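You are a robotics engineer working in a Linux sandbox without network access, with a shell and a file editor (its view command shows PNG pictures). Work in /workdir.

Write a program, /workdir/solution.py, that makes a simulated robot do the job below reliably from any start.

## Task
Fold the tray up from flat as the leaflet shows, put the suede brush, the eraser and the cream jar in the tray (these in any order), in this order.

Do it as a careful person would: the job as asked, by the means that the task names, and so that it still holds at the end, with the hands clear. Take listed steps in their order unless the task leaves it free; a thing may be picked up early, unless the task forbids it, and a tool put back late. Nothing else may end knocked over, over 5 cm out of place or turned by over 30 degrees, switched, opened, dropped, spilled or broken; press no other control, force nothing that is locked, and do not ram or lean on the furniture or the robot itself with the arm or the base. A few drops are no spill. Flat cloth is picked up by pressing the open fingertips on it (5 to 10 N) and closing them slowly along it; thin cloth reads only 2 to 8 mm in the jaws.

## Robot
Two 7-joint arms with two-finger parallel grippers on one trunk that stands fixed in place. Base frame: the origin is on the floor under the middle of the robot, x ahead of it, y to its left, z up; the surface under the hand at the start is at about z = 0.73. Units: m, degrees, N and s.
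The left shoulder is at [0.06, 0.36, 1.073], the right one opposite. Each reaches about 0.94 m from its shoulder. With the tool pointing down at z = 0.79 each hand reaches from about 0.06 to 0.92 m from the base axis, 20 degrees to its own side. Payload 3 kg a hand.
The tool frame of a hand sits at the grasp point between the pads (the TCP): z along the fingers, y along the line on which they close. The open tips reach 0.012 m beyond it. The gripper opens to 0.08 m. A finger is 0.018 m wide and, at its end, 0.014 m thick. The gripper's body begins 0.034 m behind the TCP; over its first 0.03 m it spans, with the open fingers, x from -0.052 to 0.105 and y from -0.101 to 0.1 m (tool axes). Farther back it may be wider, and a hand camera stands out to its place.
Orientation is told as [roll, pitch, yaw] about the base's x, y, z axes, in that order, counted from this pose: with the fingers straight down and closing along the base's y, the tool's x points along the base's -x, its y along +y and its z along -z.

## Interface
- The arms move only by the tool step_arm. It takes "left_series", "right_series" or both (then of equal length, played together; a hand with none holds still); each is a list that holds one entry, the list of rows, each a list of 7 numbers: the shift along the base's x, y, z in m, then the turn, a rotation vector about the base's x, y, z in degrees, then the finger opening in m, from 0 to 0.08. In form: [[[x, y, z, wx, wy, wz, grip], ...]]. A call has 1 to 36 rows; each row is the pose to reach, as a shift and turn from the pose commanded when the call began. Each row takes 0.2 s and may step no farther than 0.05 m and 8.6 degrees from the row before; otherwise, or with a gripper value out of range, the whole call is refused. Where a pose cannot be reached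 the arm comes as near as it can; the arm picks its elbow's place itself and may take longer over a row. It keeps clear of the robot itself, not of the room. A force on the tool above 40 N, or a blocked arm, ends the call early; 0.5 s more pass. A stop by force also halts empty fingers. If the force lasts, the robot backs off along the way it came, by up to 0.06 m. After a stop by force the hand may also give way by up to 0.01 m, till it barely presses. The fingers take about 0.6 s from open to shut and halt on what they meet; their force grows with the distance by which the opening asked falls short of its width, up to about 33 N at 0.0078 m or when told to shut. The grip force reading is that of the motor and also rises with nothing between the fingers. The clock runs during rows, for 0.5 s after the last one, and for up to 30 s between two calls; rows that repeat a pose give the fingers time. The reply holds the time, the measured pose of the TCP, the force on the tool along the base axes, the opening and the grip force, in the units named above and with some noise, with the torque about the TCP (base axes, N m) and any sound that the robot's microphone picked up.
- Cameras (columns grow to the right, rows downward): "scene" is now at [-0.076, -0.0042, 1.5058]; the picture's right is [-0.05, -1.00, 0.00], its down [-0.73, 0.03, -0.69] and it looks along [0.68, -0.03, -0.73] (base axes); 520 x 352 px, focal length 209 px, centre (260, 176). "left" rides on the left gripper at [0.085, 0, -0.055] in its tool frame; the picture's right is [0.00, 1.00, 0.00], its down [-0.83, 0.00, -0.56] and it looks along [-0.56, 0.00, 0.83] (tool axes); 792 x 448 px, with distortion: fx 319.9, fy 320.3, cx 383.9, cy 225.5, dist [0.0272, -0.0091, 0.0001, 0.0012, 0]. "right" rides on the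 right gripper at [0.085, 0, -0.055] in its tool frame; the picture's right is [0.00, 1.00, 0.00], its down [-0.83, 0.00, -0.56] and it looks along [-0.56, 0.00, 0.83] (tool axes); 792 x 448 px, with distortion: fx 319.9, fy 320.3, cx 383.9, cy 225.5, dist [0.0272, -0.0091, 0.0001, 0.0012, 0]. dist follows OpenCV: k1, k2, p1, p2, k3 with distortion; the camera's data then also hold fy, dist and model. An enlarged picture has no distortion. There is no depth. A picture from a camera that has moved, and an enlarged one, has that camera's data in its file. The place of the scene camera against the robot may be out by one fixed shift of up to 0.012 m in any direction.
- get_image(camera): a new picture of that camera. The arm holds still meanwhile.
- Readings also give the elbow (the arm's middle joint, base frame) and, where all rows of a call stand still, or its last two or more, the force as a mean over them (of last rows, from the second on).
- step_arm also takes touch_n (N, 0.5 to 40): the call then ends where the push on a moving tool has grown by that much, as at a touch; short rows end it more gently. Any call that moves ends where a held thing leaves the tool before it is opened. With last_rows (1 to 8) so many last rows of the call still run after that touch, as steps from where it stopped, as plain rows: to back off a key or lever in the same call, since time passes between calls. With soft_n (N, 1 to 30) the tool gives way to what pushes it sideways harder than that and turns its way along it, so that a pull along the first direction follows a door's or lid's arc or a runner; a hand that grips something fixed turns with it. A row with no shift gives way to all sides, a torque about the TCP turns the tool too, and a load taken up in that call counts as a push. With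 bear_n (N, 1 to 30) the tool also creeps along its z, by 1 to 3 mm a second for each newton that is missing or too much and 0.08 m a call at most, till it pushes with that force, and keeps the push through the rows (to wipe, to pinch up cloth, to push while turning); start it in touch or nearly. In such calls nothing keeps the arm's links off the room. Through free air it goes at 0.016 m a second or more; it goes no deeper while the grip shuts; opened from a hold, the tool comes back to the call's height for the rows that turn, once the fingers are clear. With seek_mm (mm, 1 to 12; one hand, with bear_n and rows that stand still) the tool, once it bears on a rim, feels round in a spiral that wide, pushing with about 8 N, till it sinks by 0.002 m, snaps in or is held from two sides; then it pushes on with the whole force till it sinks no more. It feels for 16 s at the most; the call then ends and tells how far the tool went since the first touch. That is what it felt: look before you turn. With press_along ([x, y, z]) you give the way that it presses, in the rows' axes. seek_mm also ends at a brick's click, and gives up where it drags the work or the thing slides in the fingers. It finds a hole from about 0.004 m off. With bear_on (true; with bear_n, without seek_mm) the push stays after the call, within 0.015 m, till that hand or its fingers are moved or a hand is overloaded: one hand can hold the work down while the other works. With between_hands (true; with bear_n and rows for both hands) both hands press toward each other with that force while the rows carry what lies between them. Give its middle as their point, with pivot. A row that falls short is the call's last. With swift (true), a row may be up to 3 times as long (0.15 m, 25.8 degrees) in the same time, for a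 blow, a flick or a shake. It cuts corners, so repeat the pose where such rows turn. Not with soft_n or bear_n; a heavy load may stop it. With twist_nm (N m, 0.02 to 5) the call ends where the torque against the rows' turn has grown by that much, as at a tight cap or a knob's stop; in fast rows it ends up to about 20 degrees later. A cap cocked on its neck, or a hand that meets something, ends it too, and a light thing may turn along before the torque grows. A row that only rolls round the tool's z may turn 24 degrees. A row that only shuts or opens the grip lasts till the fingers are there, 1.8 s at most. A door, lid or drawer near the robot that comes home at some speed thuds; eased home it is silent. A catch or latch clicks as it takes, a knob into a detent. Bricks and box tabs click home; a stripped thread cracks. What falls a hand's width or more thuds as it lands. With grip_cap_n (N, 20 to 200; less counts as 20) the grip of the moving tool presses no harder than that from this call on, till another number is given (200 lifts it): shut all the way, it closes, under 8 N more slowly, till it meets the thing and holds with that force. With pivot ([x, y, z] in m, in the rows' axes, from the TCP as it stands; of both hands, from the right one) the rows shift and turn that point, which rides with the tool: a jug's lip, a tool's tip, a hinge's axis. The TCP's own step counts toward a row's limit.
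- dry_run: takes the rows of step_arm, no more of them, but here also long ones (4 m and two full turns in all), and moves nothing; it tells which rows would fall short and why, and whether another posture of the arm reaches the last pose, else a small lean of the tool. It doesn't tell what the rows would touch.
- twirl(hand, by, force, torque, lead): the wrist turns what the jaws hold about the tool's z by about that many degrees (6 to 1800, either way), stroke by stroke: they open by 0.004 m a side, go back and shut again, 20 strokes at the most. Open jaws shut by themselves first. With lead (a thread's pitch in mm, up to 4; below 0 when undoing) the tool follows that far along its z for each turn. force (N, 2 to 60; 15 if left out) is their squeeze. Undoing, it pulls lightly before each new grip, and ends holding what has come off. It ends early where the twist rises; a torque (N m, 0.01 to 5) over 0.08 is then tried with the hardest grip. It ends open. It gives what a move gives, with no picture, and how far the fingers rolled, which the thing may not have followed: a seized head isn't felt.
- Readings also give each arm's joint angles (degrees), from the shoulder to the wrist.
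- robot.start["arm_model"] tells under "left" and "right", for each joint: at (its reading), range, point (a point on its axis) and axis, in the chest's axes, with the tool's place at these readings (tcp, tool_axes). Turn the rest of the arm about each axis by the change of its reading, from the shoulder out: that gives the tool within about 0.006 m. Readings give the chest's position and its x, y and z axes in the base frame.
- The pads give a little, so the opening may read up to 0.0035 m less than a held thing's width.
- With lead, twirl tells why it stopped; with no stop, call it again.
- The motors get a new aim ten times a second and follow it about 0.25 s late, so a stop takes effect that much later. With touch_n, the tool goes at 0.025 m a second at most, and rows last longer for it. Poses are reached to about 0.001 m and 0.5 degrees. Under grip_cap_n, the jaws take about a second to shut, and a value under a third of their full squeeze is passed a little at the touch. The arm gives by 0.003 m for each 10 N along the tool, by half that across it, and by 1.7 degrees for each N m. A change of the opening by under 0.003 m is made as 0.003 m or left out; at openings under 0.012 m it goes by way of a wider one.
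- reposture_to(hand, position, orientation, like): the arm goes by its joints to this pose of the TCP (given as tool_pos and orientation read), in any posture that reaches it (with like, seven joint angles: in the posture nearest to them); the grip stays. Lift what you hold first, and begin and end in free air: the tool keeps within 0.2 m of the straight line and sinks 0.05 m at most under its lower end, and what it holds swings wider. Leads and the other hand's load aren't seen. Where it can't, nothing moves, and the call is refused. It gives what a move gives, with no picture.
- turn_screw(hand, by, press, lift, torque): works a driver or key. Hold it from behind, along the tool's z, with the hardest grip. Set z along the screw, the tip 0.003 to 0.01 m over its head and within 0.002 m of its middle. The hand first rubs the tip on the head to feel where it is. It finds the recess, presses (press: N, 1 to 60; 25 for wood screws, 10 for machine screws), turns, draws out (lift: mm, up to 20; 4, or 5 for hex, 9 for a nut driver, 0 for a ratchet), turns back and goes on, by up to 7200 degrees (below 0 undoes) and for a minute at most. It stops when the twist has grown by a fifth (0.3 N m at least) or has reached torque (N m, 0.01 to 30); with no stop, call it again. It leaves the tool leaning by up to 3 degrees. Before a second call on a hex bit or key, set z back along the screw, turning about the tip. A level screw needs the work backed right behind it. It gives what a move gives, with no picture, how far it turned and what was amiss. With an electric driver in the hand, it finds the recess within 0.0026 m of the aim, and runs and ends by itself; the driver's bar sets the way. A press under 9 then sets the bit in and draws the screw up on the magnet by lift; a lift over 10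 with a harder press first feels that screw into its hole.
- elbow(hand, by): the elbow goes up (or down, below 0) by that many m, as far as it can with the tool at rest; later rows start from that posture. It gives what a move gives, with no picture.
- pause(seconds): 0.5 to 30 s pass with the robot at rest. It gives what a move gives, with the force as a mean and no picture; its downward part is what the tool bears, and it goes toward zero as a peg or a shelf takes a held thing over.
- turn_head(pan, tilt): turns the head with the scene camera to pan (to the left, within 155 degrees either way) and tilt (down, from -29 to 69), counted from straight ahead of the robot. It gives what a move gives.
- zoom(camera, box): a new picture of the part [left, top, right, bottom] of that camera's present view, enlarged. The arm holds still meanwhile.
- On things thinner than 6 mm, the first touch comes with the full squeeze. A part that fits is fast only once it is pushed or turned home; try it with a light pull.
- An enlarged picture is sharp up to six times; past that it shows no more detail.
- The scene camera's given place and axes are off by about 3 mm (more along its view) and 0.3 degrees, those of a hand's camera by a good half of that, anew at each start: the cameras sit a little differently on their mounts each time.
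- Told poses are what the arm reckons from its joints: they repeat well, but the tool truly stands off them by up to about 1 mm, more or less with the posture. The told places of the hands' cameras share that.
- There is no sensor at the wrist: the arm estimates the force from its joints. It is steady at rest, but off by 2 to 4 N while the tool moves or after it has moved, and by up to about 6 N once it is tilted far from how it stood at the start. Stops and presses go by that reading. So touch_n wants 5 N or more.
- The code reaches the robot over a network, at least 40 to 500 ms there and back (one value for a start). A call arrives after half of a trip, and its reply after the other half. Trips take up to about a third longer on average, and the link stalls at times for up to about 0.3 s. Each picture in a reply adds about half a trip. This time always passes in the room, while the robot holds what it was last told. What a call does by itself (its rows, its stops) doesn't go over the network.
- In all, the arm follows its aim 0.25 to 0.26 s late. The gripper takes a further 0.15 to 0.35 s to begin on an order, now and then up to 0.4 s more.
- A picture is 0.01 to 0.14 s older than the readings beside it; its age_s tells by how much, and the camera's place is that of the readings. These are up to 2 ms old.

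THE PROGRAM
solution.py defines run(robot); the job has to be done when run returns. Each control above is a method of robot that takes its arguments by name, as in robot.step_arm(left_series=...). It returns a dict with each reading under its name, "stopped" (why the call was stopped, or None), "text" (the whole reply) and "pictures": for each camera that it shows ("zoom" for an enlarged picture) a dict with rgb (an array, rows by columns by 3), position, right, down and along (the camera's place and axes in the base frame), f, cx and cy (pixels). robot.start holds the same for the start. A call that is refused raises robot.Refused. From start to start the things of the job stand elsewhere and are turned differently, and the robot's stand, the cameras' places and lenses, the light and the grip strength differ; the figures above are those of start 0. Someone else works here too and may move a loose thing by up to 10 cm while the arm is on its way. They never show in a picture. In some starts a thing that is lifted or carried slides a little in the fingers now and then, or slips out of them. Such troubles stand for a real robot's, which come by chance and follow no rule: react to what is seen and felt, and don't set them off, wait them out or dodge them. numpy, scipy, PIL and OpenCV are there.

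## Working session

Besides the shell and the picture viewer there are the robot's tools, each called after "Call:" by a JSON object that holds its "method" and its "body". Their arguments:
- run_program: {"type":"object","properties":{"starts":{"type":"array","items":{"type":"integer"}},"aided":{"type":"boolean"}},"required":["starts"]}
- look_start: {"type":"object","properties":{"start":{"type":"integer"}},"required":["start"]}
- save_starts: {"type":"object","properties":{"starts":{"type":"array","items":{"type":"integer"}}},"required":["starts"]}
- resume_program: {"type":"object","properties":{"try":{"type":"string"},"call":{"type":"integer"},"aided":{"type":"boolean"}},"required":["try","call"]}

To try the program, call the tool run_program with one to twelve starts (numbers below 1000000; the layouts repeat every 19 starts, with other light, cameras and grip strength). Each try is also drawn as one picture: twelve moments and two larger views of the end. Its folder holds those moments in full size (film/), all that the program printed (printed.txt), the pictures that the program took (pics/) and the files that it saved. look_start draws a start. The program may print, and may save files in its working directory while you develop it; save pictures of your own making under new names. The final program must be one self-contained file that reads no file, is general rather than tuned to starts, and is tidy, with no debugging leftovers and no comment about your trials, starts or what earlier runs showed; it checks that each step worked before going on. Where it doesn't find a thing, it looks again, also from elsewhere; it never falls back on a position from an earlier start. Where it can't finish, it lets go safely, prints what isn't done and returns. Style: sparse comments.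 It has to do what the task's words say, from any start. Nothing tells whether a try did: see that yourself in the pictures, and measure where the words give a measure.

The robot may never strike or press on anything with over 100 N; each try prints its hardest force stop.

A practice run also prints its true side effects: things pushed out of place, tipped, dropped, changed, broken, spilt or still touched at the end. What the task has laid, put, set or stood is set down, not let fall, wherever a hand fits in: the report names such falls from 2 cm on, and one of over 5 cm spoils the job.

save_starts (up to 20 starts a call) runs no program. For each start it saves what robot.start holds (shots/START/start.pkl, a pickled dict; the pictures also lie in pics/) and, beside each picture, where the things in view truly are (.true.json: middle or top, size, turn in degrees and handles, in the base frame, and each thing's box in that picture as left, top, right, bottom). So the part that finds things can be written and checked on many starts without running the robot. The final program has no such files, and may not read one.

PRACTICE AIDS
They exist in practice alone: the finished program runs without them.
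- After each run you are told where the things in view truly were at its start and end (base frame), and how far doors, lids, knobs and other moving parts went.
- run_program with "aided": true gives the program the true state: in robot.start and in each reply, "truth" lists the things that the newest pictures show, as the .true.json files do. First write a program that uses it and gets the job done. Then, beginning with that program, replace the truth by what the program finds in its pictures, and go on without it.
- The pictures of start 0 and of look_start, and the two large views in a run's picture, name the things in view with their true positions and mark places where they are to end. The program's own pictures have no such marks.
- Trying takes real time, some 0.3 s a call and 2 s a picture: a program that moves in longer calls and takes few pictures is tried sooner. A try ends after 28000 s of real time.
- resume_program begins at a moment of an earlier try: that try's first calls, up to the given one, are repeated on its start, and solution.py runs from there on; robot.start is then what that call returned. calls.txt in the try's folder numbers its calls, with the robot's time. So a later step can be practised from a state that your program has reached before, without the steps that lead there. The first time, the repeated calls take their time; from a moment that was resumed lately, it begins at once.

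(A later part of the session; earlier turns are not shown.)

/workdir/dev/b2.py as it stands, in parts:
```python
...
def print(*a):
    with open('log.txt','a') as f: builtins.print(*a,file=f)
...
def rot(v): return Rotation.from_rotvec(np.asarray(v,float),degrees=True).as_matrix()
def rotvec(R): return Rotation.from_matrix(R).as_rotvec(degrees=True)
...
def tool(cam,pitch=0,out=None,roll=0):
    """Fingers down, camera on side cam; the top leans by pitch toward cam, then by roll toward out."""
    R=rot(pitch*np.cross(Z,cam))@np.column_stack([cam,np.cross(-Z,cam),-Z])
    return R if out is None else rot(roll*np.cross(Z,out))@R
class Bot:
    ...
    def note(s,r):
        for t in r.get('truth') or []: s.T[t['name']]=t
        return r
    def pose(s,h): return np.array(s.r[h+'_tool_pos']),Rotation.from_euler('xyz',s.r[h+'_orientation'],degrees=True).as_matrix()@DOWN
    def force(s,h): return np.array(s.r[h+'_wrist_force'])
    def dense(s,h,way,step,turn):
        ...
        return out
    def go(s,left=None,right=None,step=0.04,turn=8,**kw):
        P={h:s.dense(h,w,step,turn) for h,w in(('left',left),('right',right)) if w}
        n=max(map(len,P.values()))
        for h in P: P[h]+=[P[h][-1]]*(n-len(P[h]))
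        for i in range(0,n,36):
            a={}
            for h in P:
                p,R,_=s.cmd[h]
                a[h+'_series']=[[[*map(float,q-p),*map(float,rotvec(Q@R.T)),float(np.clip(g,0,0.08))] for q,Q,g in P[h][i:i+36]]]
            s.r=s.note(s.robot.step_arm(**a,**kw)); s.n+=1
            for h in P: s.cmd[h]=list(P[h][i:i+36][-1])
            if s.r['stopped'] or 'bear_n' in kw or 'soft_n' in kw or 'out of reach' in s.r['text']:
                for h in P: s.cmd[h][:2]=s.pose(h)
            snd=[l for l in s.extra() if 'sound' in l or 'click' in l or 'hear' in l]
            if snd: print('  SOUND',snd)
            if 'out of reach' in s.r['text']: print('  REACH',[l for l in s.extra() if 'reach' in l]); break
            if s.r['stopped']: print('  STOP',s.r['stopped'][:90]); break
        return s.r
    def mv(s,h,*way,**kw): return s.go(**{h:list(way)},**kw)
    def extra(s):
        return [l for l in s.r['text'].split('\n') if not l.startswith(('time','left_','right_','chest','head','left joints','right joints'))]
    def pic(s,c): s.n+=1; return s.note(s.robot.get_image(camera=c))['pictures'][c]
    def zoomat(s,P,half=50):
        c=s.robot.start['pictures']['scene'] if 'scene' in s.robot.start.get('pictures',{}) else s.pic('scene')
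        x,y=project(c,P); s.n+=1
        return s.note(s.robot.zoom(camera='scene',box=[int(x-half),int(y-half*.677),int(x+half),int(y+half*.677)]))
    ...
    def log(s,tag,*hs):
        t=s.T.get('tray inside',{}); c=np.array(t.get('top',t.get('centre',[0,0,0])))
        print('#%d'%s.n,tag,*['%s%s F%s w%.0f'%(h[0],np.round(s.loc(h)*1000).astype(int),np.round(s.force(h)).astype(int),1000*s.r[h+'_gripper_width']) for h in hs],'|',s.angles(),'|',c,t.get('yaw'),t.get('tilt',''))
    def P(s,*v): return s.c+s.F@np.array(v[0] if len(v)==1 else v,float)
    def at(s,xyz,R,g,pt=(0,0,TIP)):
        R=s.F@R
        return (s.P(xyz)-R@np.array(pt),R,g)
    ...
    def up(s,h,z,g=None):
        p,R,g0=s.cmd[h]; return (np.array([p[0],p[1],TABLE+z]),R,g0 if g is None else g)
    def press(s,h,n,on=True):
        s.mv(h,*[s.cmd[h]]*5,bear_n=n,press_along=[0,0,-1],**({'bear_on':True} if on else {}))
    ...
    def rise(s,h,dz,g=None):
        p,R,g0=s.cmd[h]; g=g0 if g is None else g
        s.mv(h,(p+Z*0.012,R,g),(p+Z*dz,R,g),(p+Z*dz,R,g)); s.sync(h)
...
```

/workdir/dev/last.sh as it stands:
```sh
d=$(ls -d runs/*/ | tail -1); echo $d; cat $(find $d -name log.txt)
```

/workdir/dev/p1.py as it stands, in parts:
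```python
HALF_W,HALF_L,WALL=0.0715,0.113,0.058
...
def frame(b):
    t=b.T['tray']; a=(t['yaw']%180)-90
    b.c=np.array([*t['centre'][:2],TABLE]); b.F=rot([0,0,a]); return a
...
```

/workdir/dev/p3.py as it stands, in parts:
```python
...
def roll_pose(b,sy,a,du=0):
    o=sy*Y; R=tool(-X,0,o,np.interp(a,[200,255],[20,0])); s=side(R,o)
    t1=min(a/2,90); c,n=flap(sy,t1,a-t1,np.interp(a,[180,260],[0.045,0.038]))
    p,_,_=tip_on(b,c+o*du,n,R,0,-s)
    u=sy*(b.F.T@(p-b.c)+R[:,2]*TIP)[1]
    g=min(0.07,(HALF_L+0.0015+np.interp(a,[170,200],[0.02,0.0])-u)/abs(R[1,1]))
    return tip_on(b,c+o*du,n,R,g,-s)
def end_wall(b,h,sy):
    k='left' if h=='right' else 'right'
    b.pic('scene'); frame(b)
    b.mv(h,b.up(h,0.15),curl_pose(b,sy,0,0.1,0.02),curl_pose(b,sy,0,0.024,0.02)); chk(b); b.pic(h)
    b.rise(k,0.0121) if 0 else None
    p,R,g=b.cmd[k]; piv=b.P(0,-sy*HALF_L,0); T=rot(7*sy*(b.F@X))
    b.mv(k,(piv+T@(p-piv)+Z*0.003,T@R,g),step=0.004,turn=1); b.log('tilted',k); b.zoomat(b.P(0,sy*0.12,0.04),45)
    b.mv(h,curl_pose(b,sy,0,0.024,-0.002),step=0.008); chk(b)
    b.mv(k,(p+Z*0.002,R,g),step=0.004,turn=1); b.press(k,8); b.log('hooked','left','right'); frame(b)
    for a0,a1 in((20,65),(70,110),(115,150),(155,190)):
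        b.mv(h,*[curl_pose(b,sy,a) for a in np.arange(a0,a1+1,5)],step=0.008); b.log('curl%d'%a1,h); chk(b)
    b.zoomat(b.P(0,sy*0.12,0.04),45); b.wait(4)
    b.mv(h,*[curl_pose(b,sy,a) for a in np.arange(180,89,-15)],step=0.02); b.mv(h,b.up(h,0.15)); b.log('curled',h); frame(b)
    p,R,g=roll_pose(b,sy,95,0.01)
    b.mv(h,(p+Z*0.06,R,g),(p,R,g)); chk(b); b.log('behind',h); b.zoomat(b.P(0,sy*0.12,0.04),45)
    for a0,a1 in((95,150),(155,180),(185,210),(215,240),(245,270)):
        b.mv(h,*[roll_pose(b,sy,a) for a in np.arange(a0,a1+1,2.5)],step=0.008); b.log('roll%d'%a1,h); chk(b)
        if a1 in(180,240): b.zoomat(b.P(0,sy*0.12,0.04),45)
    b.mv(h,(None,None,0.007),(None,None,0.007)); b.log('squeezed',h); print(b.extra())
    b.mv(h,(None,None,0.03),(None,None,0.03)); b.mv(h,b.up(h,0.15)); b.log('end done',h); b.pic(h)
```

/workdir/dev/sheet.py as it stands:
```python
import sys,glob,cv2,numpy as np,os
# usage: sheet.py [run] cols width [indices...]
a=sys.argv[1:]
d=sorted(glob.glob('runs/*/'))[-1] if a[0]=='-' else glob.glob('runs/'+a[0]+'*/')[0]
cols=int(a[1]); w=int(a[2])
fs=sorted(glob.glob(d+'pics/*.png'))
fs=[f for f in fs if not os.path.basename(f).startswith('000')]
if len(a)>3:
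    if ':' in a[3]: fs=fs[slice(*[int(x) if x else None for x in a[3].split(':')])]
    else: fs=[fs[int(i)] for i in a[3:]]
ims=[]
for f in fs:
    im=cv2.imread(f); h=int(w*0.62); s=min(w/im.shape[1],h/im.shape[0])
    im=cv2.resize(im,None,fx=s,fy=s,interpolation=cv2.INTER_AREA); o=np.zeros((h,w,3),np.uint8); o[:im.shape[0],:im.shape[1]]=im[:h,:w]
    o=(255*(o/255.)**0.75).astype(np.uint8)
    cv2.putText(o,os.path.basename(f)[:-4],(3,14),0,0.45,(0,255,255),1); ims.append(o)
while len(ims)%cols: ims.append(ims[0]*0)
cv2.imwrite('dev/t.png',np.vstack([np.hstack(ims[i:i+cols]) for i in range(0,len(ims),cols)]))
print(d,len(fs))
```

Call:
{"method": "resume_program", "body": {"try": "024_start5", "call": 87, "aided": true}}

```text
start 5: the program ran to its end; ended at 256 s after 26 calls; force stops 0; side effects: care tray front is still touched; care tray left side is still touched; care tray left inner is still touched; picture: runs/025_start5/film.png
truly, at the start (base frame, m): tray middle [0.503, 0.199, 0.731], turned -93.0 degrees; suede brush middle [0.565, -0.139, 0.755], turned -157.0 degrees; tray inside top [0.507, 0.198, 0.733], turned -93.0 degrees; eraser middle [0.591, -0.215, 0.75], turned -168.0 degrees; cream jar middle [0.619, -0.297, 0.76], turned -161.0 degrees; small black work board middle [0.589, -0.21, 0.735], turned -161.0 degrees; tray left back ear middle [0.61, 0.335, 0.731], turned to 0.0 degrees (shut 90.0, open 0.0); tray back wall middle [0.603, 0.193, 0.731], turned to 0.0 degrees (shut 90.0, open 0.0); tray left outer wall middle [0.511, 0.341, 0.731], turned to 0.0 degrees (shut 90.0, open 0.0); tray left wall top middle [0.513, 0.373, 0.731], turned to 0.0 degrees (shut 90.0, open 0.0); tray left inner wall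 middle [0.515, 0.405, 0.731], turned to 0.0 degrees (shut 90.0, open 0.0); tray left front ear middle [0.412, 0.346, 0.731], turned to 0.0 degrees (shut 90.0, open 0.0); tray leaflet middle [0.853, 0.121, 0.863], turned -86.0 degrees; tray front wall middle [0.402, 0.204, 0.731], turned to 0.0 degrees (shut 90.0, open 0.0); tray right back ear middle [0.594, 0.051, 0.731], turned to 0.0 degrees (shut 90.0, open 0.0); tray right outer wall middle [0.495, 0.056, 0.731], turned to 0.0 degrees (shut 90.0, open 0.0)
truly, at the end (base frame, m): tray middle [0.48, 0.279, 0.731], turned -90.0 degrees; suede brush middle [0.565, -0.139, 0.755], turned -157.0 degrees; eraser middle [0.591, -0.215, 0.75], turned -168.0 degrees; cream jar middle [0.619, -0.297, 0.76], turned -161.0 degrees; tray left inner wall middle [0.481, 0.363, 0.782], turned to 83.7 degrees (shut 90.0, open 0.0); tray left wall top middle [0.481, 0.39, 0.792], turned to 33.1 degrees (shut 90.0, open 0.0); tray left outer wall middle [0.481, 0.392, 0.761], turned to 90.4 degrees (shut 90.0, open 0.0); tray left front ear middle [0.439, 0.389, 0.762], turned to 91.6 degrees (shut 90.0, open 0.0); tray left back ear middle [0.527, 0.387, 0.765], turned to 92.6 degrees (shut 90.0, open 0.0); tray right front ear middle [0.438, 0.171, 0.762], turned to 91.7 degrees (shut 90.0, open 0.0); tray front wall middle [0.406, 0.28, 0.761], turned to 84.8 degrees (shut 90.0, open 0.0); tray right outer wall middle [0.48, 0.137, 0.732], turned to 0.8 degrees (shut 90.0, open 0.0); tray back wall middle [0.558, 0.279, 0.76], turned to 78.0 degrees (shut 90.0, open 0.0); tray right back ear middle [0.526, 0.169, 0.765], turned to 90.4 degrees (shut 90.0, open 0.0); tray leaflet middle [0.853, 0.121, 0.863], turned -86.0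 degrees
truly, parts that move: tray left back ear turns from 90 (shut) to 0 (open) degrees: 0 at the start, 0 to 97.4 on the way, 92.6 at the end; tray back wall turns from 90 (shut) to 0 (open) degrees: 0 at the start, 0 to 83.5 on the way, 78 at the end; tray left outer wall turns from 90 (shut) to 0 (open) degrees: 0 at the start, 0 to 92.2 on the way, 90.4 at the end; tray left wall top turns from 90 (shut) to 0 (open) degrees: 0 at the start, 0 to 38.4 on the way, 33.1 at the end; tray left inner wall turns from 90 (shut) to 0 (open) degrees: 0 at the start, 0 to 83.7 on the way, 83.7 at the end; tray left front ear turns from 90 (shut) to 0 (open) degrees: 0 at the start, -0.2 to 154.2 on the way, 91.6 at the end; tray front wall turns from 90 (shut) to 0 (open) degrees: 0 at the start, 0 to 85.1 on the way, 84.8 at the end; tray right back ear turns from 90 (shut) to 0 (open) degrees: 0 at the start, -0.9 to 152.3 on the way, 90.4 at the end
```

```bash
cd /workdir && sh dev/last.sh; python3 dev/sheet.py - 3 440 1:
```

```text
runs/025_start5/
#4 tilted r[-76 -63  42] F[2 1 2] w3 | bw=75.4 fw=85.1 lbe=90.3 lfe=91.5 rbe=90.4 rfe=91.7 row=6.7 | [0.484 0.278 0.746] -90.0 
#9 hooked l[  0 188  22] F[-2  0 -3] w70 r[-76 -59  36] F[ 1 -2  8] w3 | bw=75.4 fw=84.8 lbe=90.3 lfe=91.5 liw=3.2 low=8.3 lwt=3.8 rbe=90.4 rfe=91.7 row=0.9 | [0.484 0.279 0.733] -90.0 
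#10 curl65 l[  0 151  82] F[-2  0 -2] w70 | bw=75.4 fw=84.8 lbe=90.3 lfe=91.5 liw=7.0 low=40.8 lwt=8.1 rbe=90.4 rfe=91.7 row=0.9 | [0.485 0.279 0.733] -91.0 
#11 curl110 l[  0 105 113] F[-2  0 -1] w63 | bw=75.4 fw=84.8 lbe=90.3 lfe=91.5 liw=6.3 low=74.3 lwt=7.3 rbe=90.4 rfe=91.7 row=0.9 | [0.484 0.279 0.733] -90.0 
#12 curl150 l[ 0 68 96] F[-3  2  3] w34 | bw=75.4 fw=84.7 lbe=95.4 lfe=107.0 liw=13.4 low=91.6 lwt=30.6 rbe=90.4 rfe=91.7 row=0.9 | [0.484 0.279 0.733] -90.0 
#13 curl190 l[ 0 51 67] F[-5  6 10] w21 | bw=75.9 fw=84.7 lbe=97.4 lfe=120.4 liw=58.7 low=92.2 lwt=35.0 rbe=90.4 rfe=91.7 row=0.9 | [0.485 0.278 0.733] -91.0 
#18 curled l[  0 128 139] F[-1 -1  0] w70 | bw=77.1 fw=84.8 lbe=90.4 lfe=91.5 liw=32.4 low=51.8 lwt=19.7 rbe=90.4 rfe=91.7 row=0.8 | [0.484 0.279 0.733] -90.0 
#19 behind l[  0 156 101] F[-2 -3  2] w0 | bw=77.1 fw=84.8 lbe=90.4 lfe=91.5 liw=32.4 low=51.8 lwt=19.7 rbe=90.4 rfe=91.7 row=0.8 | [0.484 0.279 0.733] -90.0 
#22 roll150 l[  0 115  80] F[-1  0  2] w43 | bw=77.1 fw=84.8 lbe=90.4 lfe=91.5 liw=46.1 low=74.0 lwt=30.0 rbe=90.4 rfe=91.7 row=0.8 | [0.484 0.279 0.733] -90.0 
#23 roll180 l[  0 100  56] F[-3 -1  2] w62 | bw=77.1 fw=84.8 lbe=91.3 lfe=91.5 liw=54.0 low=88.8 lwt=37.1 rbe=90.4 rfe=91.7 row=0.8 | [0.484 0.279 0.733] -90.0 
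  STOP stopped in row 11 (left hand): the held thing left the tool; the commanded pose is now the
#26 roll210 l[ 0 96 43] F[ 0 -3  1] w42 | bw=77.9 fw=84.8 lbe=92.5 lfe=91.7 liw=83.7 low=90.3 lwt=33.1 rbe=90.4 rfe=91.7 row=0.8 | [0.484 0.279 0.733] -90.0 
ABORT
runs/025_start5/ 9
```

View /workdir/dev/t.png

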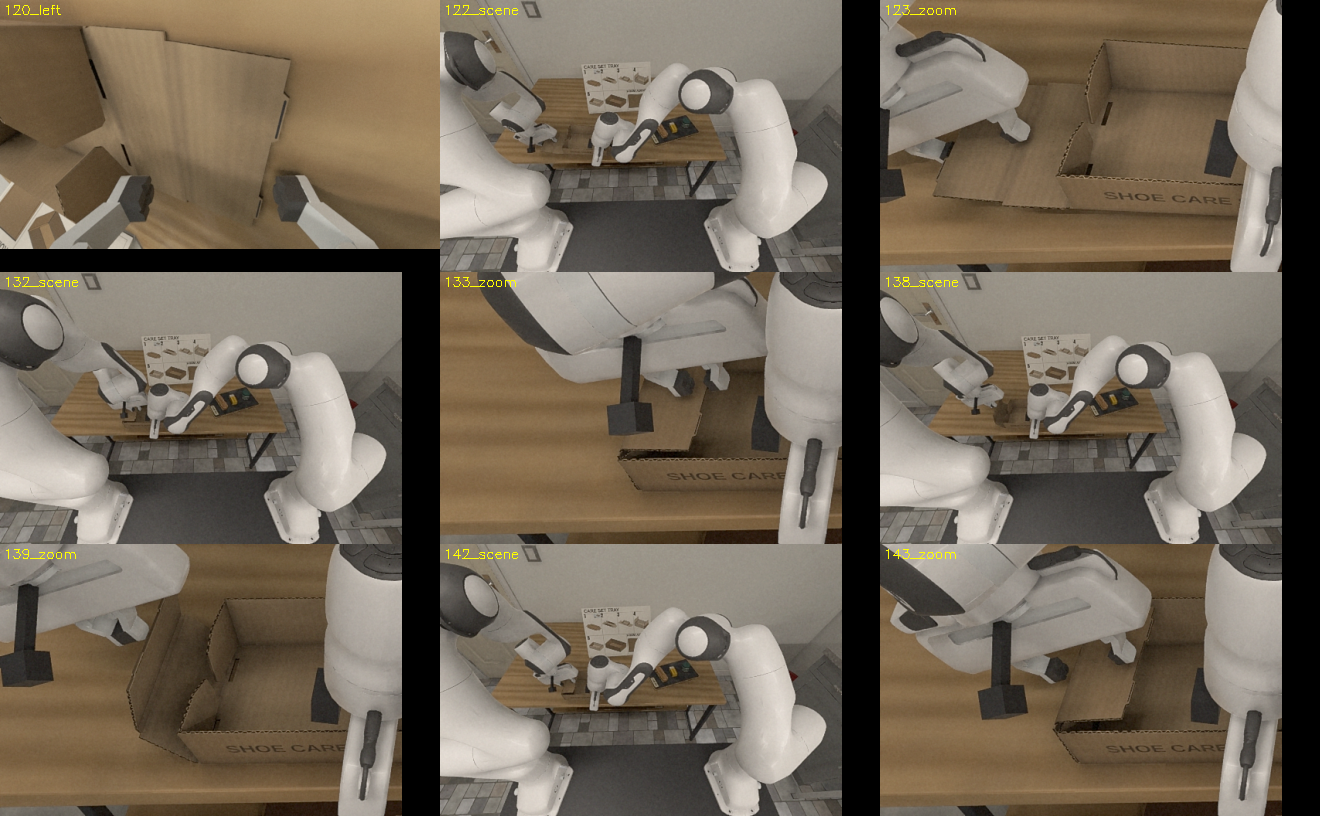

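```bash
cd /workdir && cat > dev/x1.py <<'E'
def run(robot):
    b=Bot(robot); b.cmd['right'][2]=0; h='left'; sy=1; b.pic('left'); frame(b); b.press('right',8)
    for a in (215,225,235,245,255,262,270):
        b.mv(h,roll_pose(b,sy,a),roll_pose(b,sy,a),step=0.002); b.log('roll%d'%a,h); print('   g',b.cmd[h][2],b.r[h+'_grasp_force'])
        if a in(235,270): b.zoomat(b.P(0,sy*0.11,0.04),30); b.pic(h)
    b.mv(h,(None,None,0.007),(None,None,0.007)); b.log('squeezed',h); print(b.extra())
    b.mv(h,(None,None,0.03),(None,None,0.03)); b.log('open',h); b.mv(h,b.up(h,0.15)); b.log('end done',h); b.pic(h)
E
python3 - <<'E'
s=open('/workdir/dev/b2.py').read()
s=s.replace("c=s.robot.start['pictures']['scene'] if 'scene' in s.robot.start.get('pictures',{}) else s.pic('scene')","c=s.sc=getattr(s,'sc',None) or s.robot.start.get('pictures',{}).get('scene') or s.pic('scene')")
open('/workdir/dev/b2.py','w').write(s)
E
cat dev/b2.py dev/p1.py dev/p2.py dev/p3.py dev/x1.py > solution.py; tail -1 runs/025_start5/calls.txt
```

```text
113 255.4 s step_arm
```

Call:
{"method": "resume_program", "body": {"try": "025_start5", "call": 113, "aided": true}}

```text
start 5: the program ran to its end; ended at 279 s after 18 calls; force stops 0; side effects: care tray front is still touched; picture: runs/026_start5/film.png
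truly, at the start (base frame, m): tray middle [0.503, 0.199, 0.731], turned -93.0 degrees; suede brush middle [0.565, -0.139, 0.755], turned -157.0 degrees; tray inside top [0.507, 0.198, 0.733], turned -93.0 degrees; eraser middle [0.591, -0.215, 0.75], turned -168.0 degrees; cream jar middle [0.619, -0.297, 0.76], turned -161.0 degrees; small black work board middle [0.589, -0.21, 0.735], turned -161.0 degrees; tray left back ear middle [0.61, 0.335, 0.731], turned to 0.0 degrees (shut 90.0, open 0.0); tray back wall middle [0.603, 0.193, 0.731], turned to 0.0 degrees (shut 90.0, open 0.0); tray left outer wall middle [0.511, 0.341, 0.731], turned to 0.0 degrees (shut 90.0, open 0.0); tray left wall top middle [0.513, 0.373, 0.731], turned to 0.0 degrees (shut 90.0, open 0.0); tray left inner wall middle [0.515, 0.405, 0.731], turned to 0.0 degrees (shut 90.0, open 0.0); tray left front ear middle [0.412, 0.346, 0.731], turned to 0.0 degrees (shut 90.0, open 0.0); tray leaflet middle [0.853, 0.121, 0.863], turned -86.0 degrees; tray front wall middle [0.402, 0.204, 0.731], turned to 0.0 degrees (shut 90.0, open 0.0); tray right back ear middle [0.594, 0.051, 0.731], turned to 0.0 degrees (shut 90.0, open 0.0); tray right outer wall middle [0.495, 0.056, 0.731], turned to 0.0 degrees (shut 90.0, open 0.0)
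truly, at the end (base frame, m): tray middle [0.48, 0.28, 0.732], turned -90.0 degrees; suede brush middle [0.565, -0.139, 0.755], turned -157.0 degrees; tray inside top [0.484, 0.28, 0.733], turned -90.0 degrees; eraser middle [0.591, -0.215, 0.75], turned -168.0 degrees; cream jar middle [0.619, -0.297, 0.76], turned -161.0 degrees; tray right front ear middle [0.438, 0.171, 0.762], turned to 91.7 degrees (shut 90.0, open 0.0); tray front wall middle [0.406, 0.28, 0.761], turned to 84.7 degrees (shut 90.0, open 0.0); tray left inner wall middle [0.481, 0.404, 0.797], turned to 71.5 degrees (shut 90.0, open 0.0); tray left wall top middle [0.481, 0.429, 0.781], turned to 29.7 degrees (shut 90.0, open 0.0); tray right outer wall middle [0.48, 0.137, 0.732], turned to 0.6 degrees (shut 90.0, open 0.0); tray left back ear middle [0.526, 0.391, 0.765], turned to 88.0 degrees (shut 90.0, open 0.0); tray left front ear middle [0.439, 0.39, 0.762], turned to 89.7 degrees (shut 90.0, open 0.0); tray left outer wall middle [0.481, 0.411, 0.755], turned to 52.3 degrees (shut 90.0, open 0.0); tray right back ear middle [0.525, 0.17, 0.765], turned to 90.4 degrees (shut 90.0, open 0.0); tray right wall top middle [0.48, 0.105, 0.732], turned to 0.1 degrees (shut 90.0, open 0.0); tray back wall middle [0.557, 0.28, 0.76], turned to 79.8 degrees (shut 90.0, open 0.0)
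truly, parts that move: tray left back ear turns from 90 (shut) to 0 (open) degrees: 0 at the start, 0 to 97.4 on the way, 88 at the end; tray back wall turns from 90 (shut) to 0 (open) degrees: 0 at the start, 0 to 83.4 on the way, 79.8 at the end; tray left outer wall turns from 90 (shut) to 0 (open) degrees: 0 at the start, 0 to 92.2 on the way, 52.3 at the end; tray left wall top turns from 90 (shut) to 0 (open) degrees: 0 at the start, 0 to 58 on the way, 29.7 at the end; tray left inner wall turns from 90 (shut) to 0 (open) degrees: 0 at the start, 0 to 122.9 on the way, 71.5 at the end; tray left front ear turns from 90 (shut) to 0 (open) degrees: 0 at the start, 0 to 120.4 on the way, 89.7 at the end; tray front wall turns from 90 (shut) to 0 (open) degrees: 0 at the start, 0 to 85.1 on the way, 84.7 at the end; tray right back ear turns from 90 (shut) to 0 (open) degrees: 0 at the start, 0 to 90.4 on the way, 90.4 at the end
```

```bash
cd /workdir && sh dev/last.sh; python3 dev/sheet.py - 3 440
```

```text
runs/026_start5/
#3 roll215 l[ 1 96 39] F[-1 -1  6] w41 | bw=78.6 fw=84.8 lbe=92.8 lfe=95.6 liw=90.8 low=90.8 lwt=32.2 rbe=90.4 rfe=91.7 row=0.8 | [0.484 0.279 0.733] -90.0 
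   g 0.040500196633498346 1.5
  STOP stopped in row 3 (left hand): the held thing left the tool; the commanded pose is now the 
#4 roll225 l[ 1 99 37] F[-2 -3  2] w36 | bw=79.5 fw=84.8 lbe=89.3 lfe=91.5 liw=100.3 low=88.6 lwt=32.1 rbe=90.4 rfe=91.7 row=0.8 | [0.485 0.279 0.733] -90.0 
   g 0.03593847304294856 1.2
#5 roll235 l[  2 101  33] F[-1 -1  4] w32 | bw=80.3 fw=84.8 lbe=89.4 lfe=91.5 liw=107.2 low=89.0 lwt=34.2 rbe=90.4 rfe=91.7 row=0.8 | [0.485 0.279 0.733] -90.0 
   g 0.030835377119022473 3.7
  STOP stopped in row 3 (left hand): the held thing left the tool; the commanded pose is now the 
#9 roll245 l[  2 104  31] F[-3 -4 -2] w26 | bw=81.6 fw=84.8 lbe=89.5 lfe=90.5 liw=111.6 low=89.3 lwt=39.4 rbe=90.4 rfe=91.7 row=0.8 | [0.484 0.28  0.733] -90.0 
   g 0.025280936020915228 1.2
  STOP stopped in row 4 (left hand): the held thing left the tool; the commanded pose is now the 
#10 roll255 l[  1 107  28] F[-3 -4  0] w20 | bw=82.8 fw=84.8 lbe=89.7 lfe=90.0 liw=121.4 low=90.1 lwt=40.7 rbe=90.4 rfe=91.7 row=0.7 | [0.484 0.28  0.733] -90.0 
   g 0.01936844872842393 1.4
#11 roll262 l[  2 109  26] F[ 0 -2  5] w16 | bw=82.9 fw=84.8 lbe=89.9 lfe=90.0 liw=122.9 low=90.4 lwt=45.2 rbe=90.4 rfe=91.7 row=0.7 | [0.484 0.28  0.733] -90.0 
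   g 0.015121344227197756 3.1
#12 roll270 l[  1 111  24] F[-4 -3  4] w11 | bw=83.1 fw=84.8 lbe=89.9 lfe=90.0 liw=122.7 low=90.5 lwt=52.4 rbe=90.4 rfe=91.7 row=0.7 | [0.484 0.28  0.733] -90.0 
   g 0.010000000000000023 7.8
#15 squeezed l[  1 112  23] F[-2  0  2] w9 | bw=83.3 fw=84.8 lbe=90.0 lfe=90.0 liw=121.1 low=90.5 lwt=58.0 rbe=90.4 rfe=91.7 row=0.7 | [0.484 0.28  0.733] -90.0 
[]
#16 open l[  1 112  24] F[-2 -4  0] w30 | bw=83.4 fw=84.8 lbe=89.5 lfe=89.7 liw=114.7 low=89.5 lwt=48.5 rbe=90.4 rfe=91.7 row=0.7 | [0.484 0.28  0.733] -90.0 
#17 end done l[  0 111 138] F[-3  0  0] w30 | bw=79.8 fw=84.7 lbe=88.0 lfe=89.7 liw=71.5 low=52.3 lwt=29.7 rbe=90.4 rfe=91.7 row=0.6 | [0.484 0.28  0.733] -90.0 
runs/026_start5/ 7
```

View /workdir/dev/t.png

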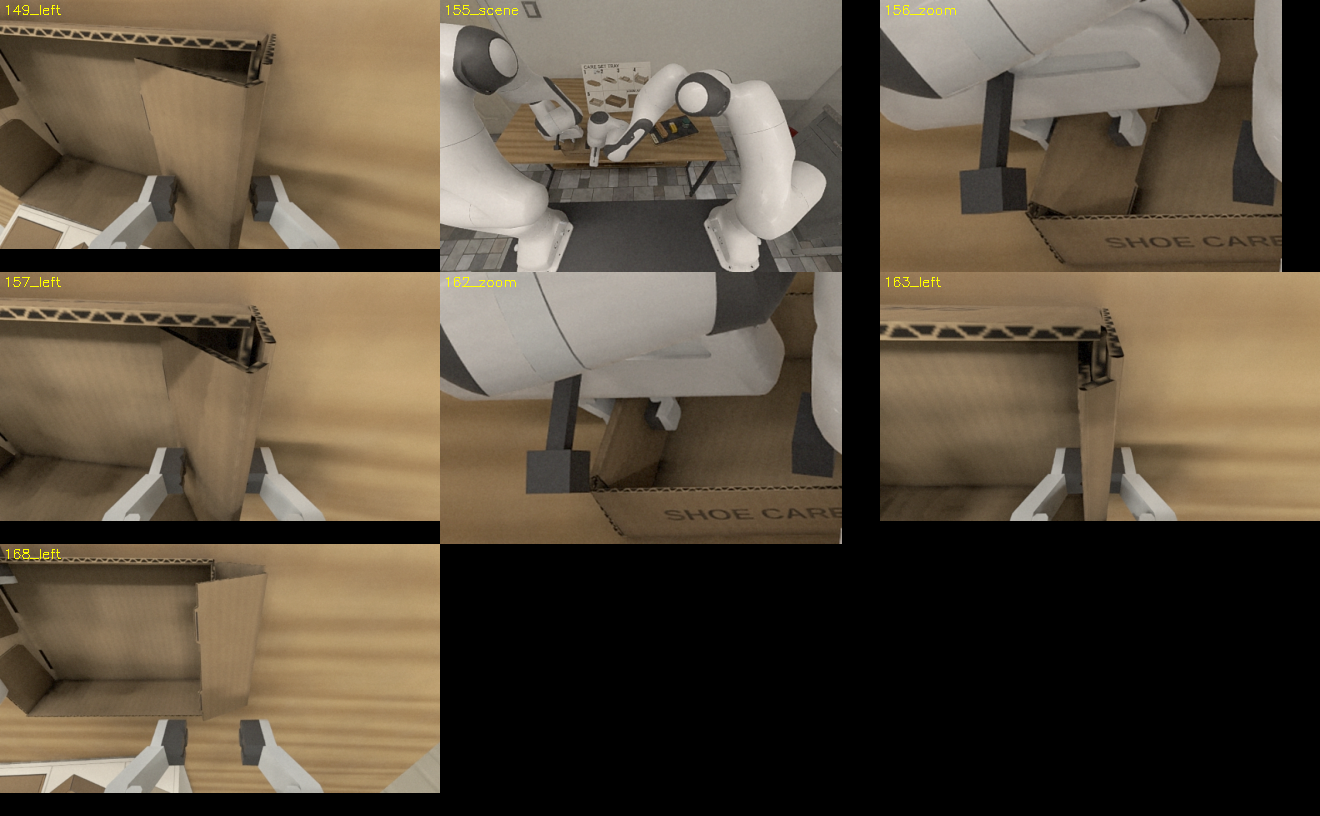

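```bash
cd /workdir && python3 - <<'E'
s=open('dev/b2.py').read()
a=s.index("    def go("); b=s.index("    def mv(")
s=s[:a]+'''    def go(s,left=None,right=None,step=0.04,turn=8,**kw):
        P={h:s.dense(h,w,step,turn) for h,w in(('left',left),('right',right)) if w}
        n=max(map(len,P.values()))
        for h in P: P[h]+=[P[h][-1]]*(n-len(P[h]))
        i=0
        while i<n:
            a={}
            for h in P:
                p,R,_=s.cmd[h]
                a[h+'_series']=[[[*map(float,q-p),*map(float,rotvec(Q@R.T)),float(np.clip(g,0,0.08))] for q,Q,g in P[h][i:i+36]]]
            s.r=s.note(s.robot.step_arm(**a,**kw)); s.n+=1
            for h in P: s.cmd[h]=list(P[h][i:i+36][-1])
            why=s.r['stopped']
            if why or 'bear_n' in kw or 'soft_n' in kw or 'out of reach' in s.r['text']:
                for h in P: s.cmd[h][:2]=s.pose(h)
            snd=[l for l in s.extra() if 'sound' in l or 'click' in l or 'hear' in l]
            if snd: print('  SOUND',snd)
            if 'out of reach' in s.r['text']: print('  REACH',[l for l in s.extra() if 'reach' in l]); break
            if why and 'held thing left' in why and not getattr(s,'carrying',0):
                print('  (left)',why); i+=max(1,int(why.split('row ')[1].split()[0])-1); s.r['stopped']=None; continue
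            if why: print('  STOP',why[:200]); break
            i+=36
        return s.r
'''+s[b:]
open('dev/b2.py','w').write(s)
s=open('dev/p3.py').read()
s=s.replace("g=min(0.07,(HALF_L+0.0015+np.interp(a,[170,200],[0.02,0.0])-u)/abs(R[1,1]))","g=0.065 if a<170 else min(0.065,(HALF_L+0.0015+np.interp(a,[170,200],[0.02,0.0])-u)/abs(R[1,1]))")
s=s.replace("    b.rise(k,0.0121) if 0 else None\n","")
s=s.replace("b.zoomat(b.P(0,sy*0.12,0.04),45)","pass").replace("b.pic(h)\n    p,R,g=b.cmd[k]","b.pic(h)\n    p,R,g=b.cmd[k]")
s=s.replace("""    b.mv(h,(None,None,0.007),(None,None,0.007)); b.log('squeezed',h); print(b.extra())
""","""    b.mv(h,(None,None,0.007),(None,None,0.007)); b.log('squeezed',h); b.pic(h)
    b.mv(h,(None,None,0.02),(None,None,0.02)); b.log('open',h)
""")
open('dev/p3.py','w').write(s)
E
cat > dev/x1.py <<'E'
def run(robot):
    b=Bot(robot); b.cmd['right'][2]=0; b.pic('scene'); frame(b)
    p,R,g=b.cmd['right']; piv=b.P(-HALF_W,0,0.0015); T=rot(5.5*(b.F@Y))
    b.mv('right',(piv+T@(p-piv),T@R,g),turn=1); b.press('right',8); b.log('upright','right')
    end_wall(b,'left',1)
E
cat dev/b2.py dev/p1.py dev/p2.py dev/p3.py dev/x1.py > solution.py
```

```text
(no output)
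```

Call:
{"method": "resume_program", "body": {"try": "024_start5", "call": 87, "aided": true}}

```text
start 5: the program ran to its end; ended at 270 s after 29 calls; force stops 0; side effects: care tray front is still touched; picture: runs/027_start5/film.png
truly, at the start (base frame, m): tray middle [0.503, 0.199, 0.731], turned -93.0 degrees; suede brush middle [0.565, -0.139, 0.755], turned -157.0 degrees; tray inside top [0.507, 0.198, 0.733], turned -93.0 degrees; eraser middle [0.591, -0.215, 0.75], turned -168.0 degrees; cream jar middle [0.619, -0.297, 0.76], turned -161.0 degrees; small black work board middle [0.589, -0.21, 0.735], turned -161.0 degrees; tray left back ear middle [0.61, 0.335, 0.731], turned to 0.0 degrees (shut 90.0, open 0.0); tray back wall middle [0.603, 0.193, 0.731], turned to 0.0 degrees (shut 90.0, open 0.0); tray left outer wall middle [0.511, 0.341, 0.731], turned to 0.0 degrees (shut 90.0, open 0.0); tray left wall top middle [0.513, 0.373, 0.731], turned to 0.0 degrees (shut 90.0, open 0.0); tray left inner wall middle [0.515, 0.405, 0.731], turned to 0.0 degrees (shut 90.0, open 0.0); tray left front ear middle [0.412, 0.346, 0.731], turned to 0.0 degrees (shut 90.0, open 0.0); tray leaflet middle [0.853, 0.121, 0.863], turned -86.0 degrees; tray front wall middle [0.402, 0.204, 0.731], turned to 0.0 degrees (shut 90.0, open 0.0); tray right back ear middle [0.594, 0.051, 0.731], turned to 0.0 degrees (shut 90.0, open 0.0); tray right outer wall middle [0.495, 0.056, 0.731], turned to 0.0 degrees (shut 90.0, open 0.0)
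truly, at the end (base frame, m): tray middle [0.481, 0.28, 0.732], turned -90.0 degrees; suede brush middle [0.565, -0.139, 0.755], turned -157.0 degrees; tray inside top [0.485, 0.28, 0.733], turned -90.0 degrees; eraser middle [0.591, -0.215, 0.75], turned -168.0 degrees; cream jar middle [0.619, -0.297, 0.76], turned -161.0 degrees; tray right front ear middle [0.441, 0.171, 0.759], turned to 91.7 degrees (shut 90.0, open 0.0); tray front wall middle [0.409, 0.28, 0.761], turned to 90.2 degrees (shut 90.0, open 0.0); tray left inner wall middle [0.481, 0.406, 0.798], turned to 68.8 degrees (shut 90.0, open 0.0); tray left wall top middle [0.481, 0.43, 0.781], turned to 29.1 degrees (shut 90.0, open 0.0); tray right outer wall middle [0.48, 0.138, 0.732], turned to 0.6 degrees (shut 90.0, open 0.0); tray left back ear middle [0.525, 0.391, 0.765], turned to 88.2 degrees (shut 90.0, open 0.0); tray right back ear middle [0.525, 0.171, 0.765], turned to 90.4 degrees (shut 90.0, open 0.0); tray left front ear middle [0.442, 0.39, 0.759], turned to 89.9 degrees (shut 90.0, open 0.0); tray left outer wall middle [0.481, 0.412, 0.754], turned to 51.7 degrees (shut 90.0, open 0.0); tray back wall middle [0.557, 0.28, 0.76], turned to 79.8 degrees (shut 90.0, open 0.0); tray right inner wall middle [0.48, 0.074, 0.733], turned to 0.0 degrees (shut 90.0, open 0.0)
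truly, parts that move: tray left back ear turns from 90 (shut) to 0 (open) degrees: 0 at the start, 0 to 95.5 on the way, 88.2 at the end; tray back wall turns from 90 (shut) to 0 (open) degrees: 0 at the start, 0 to 83.4 on the way, 79.8 at the end; tray left outer wall turns from 90 (shut) to 0 (open) degrees: 0 at the start, 0 to 91.1 on the way, 51.7 at the end; tray left wall top turns from 90 (shut) to 0 (open) degrees: 0 at the start, 0 to 58.2 on the way, 29.1 at the end; tray left inner wall turns from 90 (shut) to 0 (open) degrees: 0 at the start, 0 to 121.8 on the way, 68.8 at the end; tray left front ear turns from 90 (shut) to 0 (open) degrees: 0 at the start, 0 to 110.5 on the way, 89.9 at the end; tray front wall turns from 90 (shut) to 0 (open) degrees: 0 at the start, 0 to 90.5 on the way, 90.2 at the end; tray right back ear turns from 90 (shut) to 0 (open) degrees: 0 at the start, 0 to 90.4 on the way, 90.4 at the end
```

```bash
cd /workdir && sh dev/last.sh | sed 's/rbe=[0-9.]* rfe=[0-9.]* //' | cut -c1-260
```

```text
runs/027_start5/
#3 upright r[-72 -58  36] F[-1  1  7] w3 | bw=75.4 fw=90.2 lbe=90.3 lfe=91.5 | [0 0 0] None 
#7 tilted r[-72 -64  42] F[1 0 0] w3 | bw=75.4 fw=90.4 lbe=90.3 lfe=91.5 row=6.1 | [0 0 0] None 
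#10 hooked l[  0 188  22] F[-2  0 -2] w70 r[-72 -58  37] F[ 0 -3 10] w3 | bw=75.4 fw=90.3 lbe=90.3 lfe=91.5 liw=3.3 low=8.3 lwt=3.9 row=0.9 | [0 0 0] None 
#11 curl65 l[  0 151  82] F[-2  0 -1] w70 | bw=75.4 fw=90.3 lbe=90.3 lfe=91.5 liw=7.0 low=40.7 lwt=8.1 row=0.9 | [0 0 0] None 
#12 curl110 l[  0 105 113] F[-1 -1  0] w63 | bw=75.4 fw=90.3 lbe=90.3 lfe=91.5 liw=6.1 low=74.1 lwt=7.0 row=0.9 | [0 0 0] None 
#13 curl150 l[ 0 68 96] F[-5  3  4] w34 | bw=75.4 fw=90.3 lbe=94.0 lfe=92.0 liw=13.3 low=90.5 lwt=32.0 row=0.9 | [0 0 0] None 
#14 curl190 l[ 1 51 67] F[-2  6  9] w21 | bw=75.9 fw=90.1 lbe=95.5 lfe=110.5 liw=61.0 low=91.1 lwt=35.0 row=0.9 | [0 0 0] None 
#17 curled l[  0 128 139] F[-1 -4  0] w70 | bw=76.9 fw=90.3 lbe=90.4 lfe=91.5 liw=33.4 low=51.2 lwt=20.2 row=0.9 | [0 0 0] None 
#18 behind l[  0 207  83] F[-2 -2 -1] w64 | bw=76.9 fw=90.2 lbe=90.4 lfe=91.5 liw=33.4 low=51.2 lwt=20.2 row=0.9 | [0 0 0] None 
#19 roll150 l[  0 126  76] F[-4 -1  0] w64 | bw=76.9 fw=90.2 lbe=90.4 lfe=91.5 liw=43.8 low=77.1 lwt=28.5 row=0.9 | [0 0 0] None 
#20 roll180 l[ 0 99 56] F[-2 -1  0] w61 | bw=76.9 fw=90.2 lbe=94.0 lfe=91.5 liw=53.1 low=90.5 lwt=36.9 row=0.9 | [0 0 0] None 
#21 roll210 l[ 0 95 42] F[-2 -2  4] w41 | bw=78.2 fw=90.2 lbe=92.6 lfe=91.5 liw=85.6 low=90.4 lwt=33.6 row=0.9 | [0 0 0] None 
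#22 roll240 l[  1 100  35] F[-2 -4 15] w30 | bw=79.8 fw=90.2 lbe=89.4 lfe=91.5 liw=107.5 low=89.0 lwt=33.5 row=0.9 | [0 0 0] None 
#23 roll270 l[  1 109  26] F[-1 -2  9] w11 | bw=82.8 fw=90.3 lbe=90.0 lfe=90.0 liw=121.8 low=90.4 lwt=53.9 row=0.9 | [0 0 0] None 
#24 squeezed l[  1 111  24] F[0 0 4] w9 | bw=83.2 fw=90.3 lbe=90.0 lfe=90.0 liw=121.3 low=90.5 lwt=57.8 row=0.9 | [0 0 0] None 
#26 open l[  1 110  24] F[-1 -2 -1] w20 | bw=83.4 fw=90.5 lbe=89.6 lfe=89.9 liw=117.4 low=89.9 lwt=52.3 row=0.9 | [0.485 0.28  0.733] -90.0 
#28 end done l[ -1 110 137] F[-2 -1  0] w30 | bw=79.8 fw=90.2 lbe=88.2 lfe=89.9 liw=68.8 low=51.7 lwt=29.1 row=0.6 | [0.485 0.28  0.733] -90.0 
```

```bash
cd /workdir && tail -8 runs/027_start5/calls.txt; cat > dev/x1.py <<'E'
def run(robot):
    b=Bot(robot); b.cmd['right'][2]=0; h='left'; b.pic(h); frame(b); b.log('start',h)
    b.mv(h,(None,None,0.016),(None,None,0.016)); b.log('open',h)
    R=tool(-X)
    for z in (0.021,0.019,0.017,0.015,0.013,0.011):
        b.mv(h,b.at((0,0.108,z),R,0.016),b.at((0,0.108,z),R,0.016),step=0.002); b.log('z%.3f'%z,h)
        if b.force(h)[2]>22 or b.r['stopped']: break
    b.pic(h)
    b.mv(h,(None,None,0.007),(None,None,0.007)); b.log('squeezed',h); b.pic(h)
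    b.mv(h,(None,None,0.03),(None,None,0.03)); b.log('open',h); b.mv(h,b.up(h,0.15)); b.log('end done',h); b.pic(h)
E
cat dev/b2.py dev/p1.py dev/p2.py dev/p3.py dev/x1.py > solution.py
```

```text
109 259.9 s step_arm
110 262.8 s step_arm
111 264.2 s step_arm
112 264.4 s get_image
113 266.4 s step_arm
114 268.0 s step_arm
115 269.4 s step_arm
116 269.6 s get_image
```

Call:
{"method": "resume_program", "body": {"try": "027_start5", "call": 111, "aided": true}}

```text
start 5: the program ran to its end; ended at 281 s after 14 calls; force stops 0; side effects: care tray front is still touched; picture: runs/028_start5/film.png
truly, at the start (base frame, m): tray middle [0.503, 0.199, 0.731], turned -93.0 degrees; suede brush middle [0.565, -0.139, 0.755], turned -157.0 degrees; tray inside top [0.507, 0.198, 0.733], turned -93.0 degrees; eraser middle [0.591, -0.215, 0.75], turned -168.0 degrees; cream jar middle [0.619, -0.297, 0.76], turned -161.0 degrees; small black work board middle [0.589, -0.21, 0.735], turned -161.0 degrees; tray left back ear middle [0.61, 0.335, 0.731], turned to 0.0 degrees (shut 90.0, open 0.0); tray back wall middle [0.603, 0.193, 0.731], turned to 0.0 degrees (shut 90.0, open 0.0); tray left outer wall middle [0.511, 0.341, 0.731], turned to 0.0 degrees (shut 90.0, open 0.0); tray left wall top middle [0.513, 0.373, 0.731], turned to 0.0 degrees (shut 90.0, open 0.0); tray left inner wall middle [0.515, 0.405, 0.731], turned to 0.0 degrees (shut 90.0, open 0.0); tray left front ear middle [0.412, 0.346, 0.731], turned to 0.0 degrees (shut 90.0, open 0.0); tray leaflet middle [0.853, 0.121, 0.863], turned -86.0 degrees; tray front wall middle [0.402, 0.204, 0.731], turned to 0.0 degrees (shut 90.0, open 0.0); tray right back ear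 middle [0.594, 0.051, 0.731], turned to 0.0 degrees (shut 90.0, open 0.0); tray right outer wall middle [0.495, 0.056, 0.731], turned to 0.0 degrees (shut 90.0, open 0.0)
truly, at the end (base frame, m): tray middle [0.48, 0.28, 0.732], turned -90.0 degrees; suede brush middle [0.565, -0.139, 0.755], turned -157.0 degrees; tray inside top [0.484, 0.28, 0.733], turned -90.0 degrees; eraser middle [0.591, -0.215, 0.75], turned -168.0 degrees; cream jar middle [0.619, -0.297, 0.76], turned -161.0 degrees; tray right front ear middle [0.441, 0.171, 0.759], turned to 91.7 degrees (shut 90.0, open 0.0); tray front wall middle [0.409, 0.28, 0.761], turned to 90.4 degrees (shut 90.0, open 0.0); tray left inner wall middle [0.481, 0.402, 0.794], turned to 69.1 degrees (shut 90.0, open 0.0); tray left wall top middle [0.481, 0.429, 0.781], turned to 37.9 degrees (shut 90.0, open 0.0); tray right outer wall middle [0.48, 0.137, 0.732], turned to 0.7 degrees (shut 90.0, open 0.0); tray left back ear middle [0.526, 0.391, 0.765], turned to 87.9 degrees (shut 90.0, open 0.0); tray left front ear middle [0.442, 0.39, 0.759], turned to 89.6 degrees (shut 90.0, open 0.0); tray left outer wall middle [0.481, 0.411, 0.754], turned to 51.8 degrees (shut 90.0, open 0.0); tray right back ear middle [0.525, 0.17, 0.765], turned to 90.4 degrees (shut 90.0, open 0.0); tray back wall middle [0.557, 0.279, 0.76], turned to 79.8 degrees (shut 90.0, open 0.0); tray right inner wall middle [0.48, 0.073, 0.733], turned to 0.0 degrees (shut 90.0, open 0.0)
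truly, parts that move: tray left back ear turns from 90 (shut) to 0 (open) degrees: 0 at the start, 0 to 95.5 on the way, 87.9 at the end; tray back wall turns from 90 (shut) to 0 (open) degrees: 0 at the start, 0 to 84 on the way, 79.8 at the end; tray left outer wall turns from 90 (shut) to 0 (open) degrees: 0 at the start, 0 to 91.1 on the way, 51.8 at the end; tray left wall top turns from 90 (shut) to 0 (open) degrees: 0 at the start, 0 to 70.2 on the way, 37.9 at the end; tray left inner wall turns from 90 (shut) to 0 (open) degrees: 0 at the start, 0 to 121.8 on the way, 69.1 at the end; tray left front ear turns from 90 (shut) to 0 (open) degrees: 0 at the start, 0 to 110.5 on the way, 89.6 at the end; tray front wall turns from 90 (shut) to 0 (open) degrees: 0 at the start, 0 to 90.4 on the way, 90.4 at the end; tray right back ear turns from 90 (shut) to 0 (open) degrees: 0 at the start, 0 to 90.4 on the way, 90.4 at the end
```

```bash
cd /workdir && sh dev/last.sh | sed 's/rbe=[0-9.]* rfe=[0-9.]* //' | cut -c1-260;  python3 dev/sheet.py - 2 660 -4:
```

```text
runs/028_start5/
#1 start l[  1 110  24] F[0 0 4] w9 | bw=83.2 fw=90.3 lbe=90.0 lfe=90.0 liw=121.0 low=90.5 lwt=58.2 row=0.9 | [0.485 0.28  0.733] -90.0 
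#2 open l[  1 110  24] F[-1 -2  0] w16 | bw=83.4 fw=90.4 lbe=89.7 lfe=89.7 liw=118.5 low=90.1 lwt=54.1 row=0.9 | [0.485 0.28  0.733] -90.0 
#3 z0.021 l[ -1 108  19] F[-1  0  0] w16 | bw=83.3 fw=90.2 lbe=89.7 lfe=89.7 liw=118.1 low=90.0 lwt=51.9 row=0.9 | [0.484 0.28  0.733] -90.0 
#4 z0.019 l[ -1 108  19] F[-2  1  4] w16 | bw=83.3 fw=90.3 lbe=89.7 lfe=89.7 liw=118.1 low=90.0 lwt=51.8 row=0.9 | [0.484 0.28  0.733] -90.0 
#5 z0.017 l[ -1 108  19] F[-4  0 10] w16 | bw=83.3 fw=90.3 lbe=89.6 lfe=89.7 liw=117.2 low=89.9 lwt=52.9 row=0.9 | [0.484 0.28  0.733] -90.0 
#6 z0.015 l[  0 108  18] F[-6  0 15] w17 | bw=83.3 fw=90.3 lbe=89.6 lfe=89.7 liw=114.0 low=89.7 lwt=56.2 row=0.9 | [0.484 0.28  0.733] -90.0 
#7 z0.013 l[ -1 107  18] F[-8  0 19] w17 | bw=83.4 fw=90.3 lbe=89.6 lfe=89.7 liw=111.7 low=89.6 lwt=58.6 row=0.9 | [0.484 0.28  0.733] -90.0 
#8 z0.011 l[  0 107  18] F[-9  0 23] w17 | bw=83.5 fw=90.3 lbe=89.5 lfe=89.6 liw=106.1 low=89.3 lwt=64.2 row=0.9 | [0.484 0.28  0.733] -90.0 
#10 squeezed l[  0 110  17] F[-8  5 24] w9 | bw=84.0 fw=90.1 lbe=89.7 lfe=89.7 liw=109.9 low=90.0 lwt=70.2 row=0.8 | [0.485 0.279 0.733] -90.0 
#12 open l[  1 110  18] F[-1 -1  3] w30 | bw=83.4 fw=90.1 lbe=89.5 lfe=89.6 liw=104.8 low=89.1 lwt=61.0 row=0.8 | [0.485 0.279 0.733] -90.0 
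#13 end done l[ -1 108 136] F[-1 -1 -2] w30 | bw=79.8 fw=90.4 lbe=87.9 lfe=89.6 liw=69.1 low=51.8 lwt=37.9 row=0.7 | [0.484 0.28  0.733] -90.0 
runs/028_start5/ 4
```

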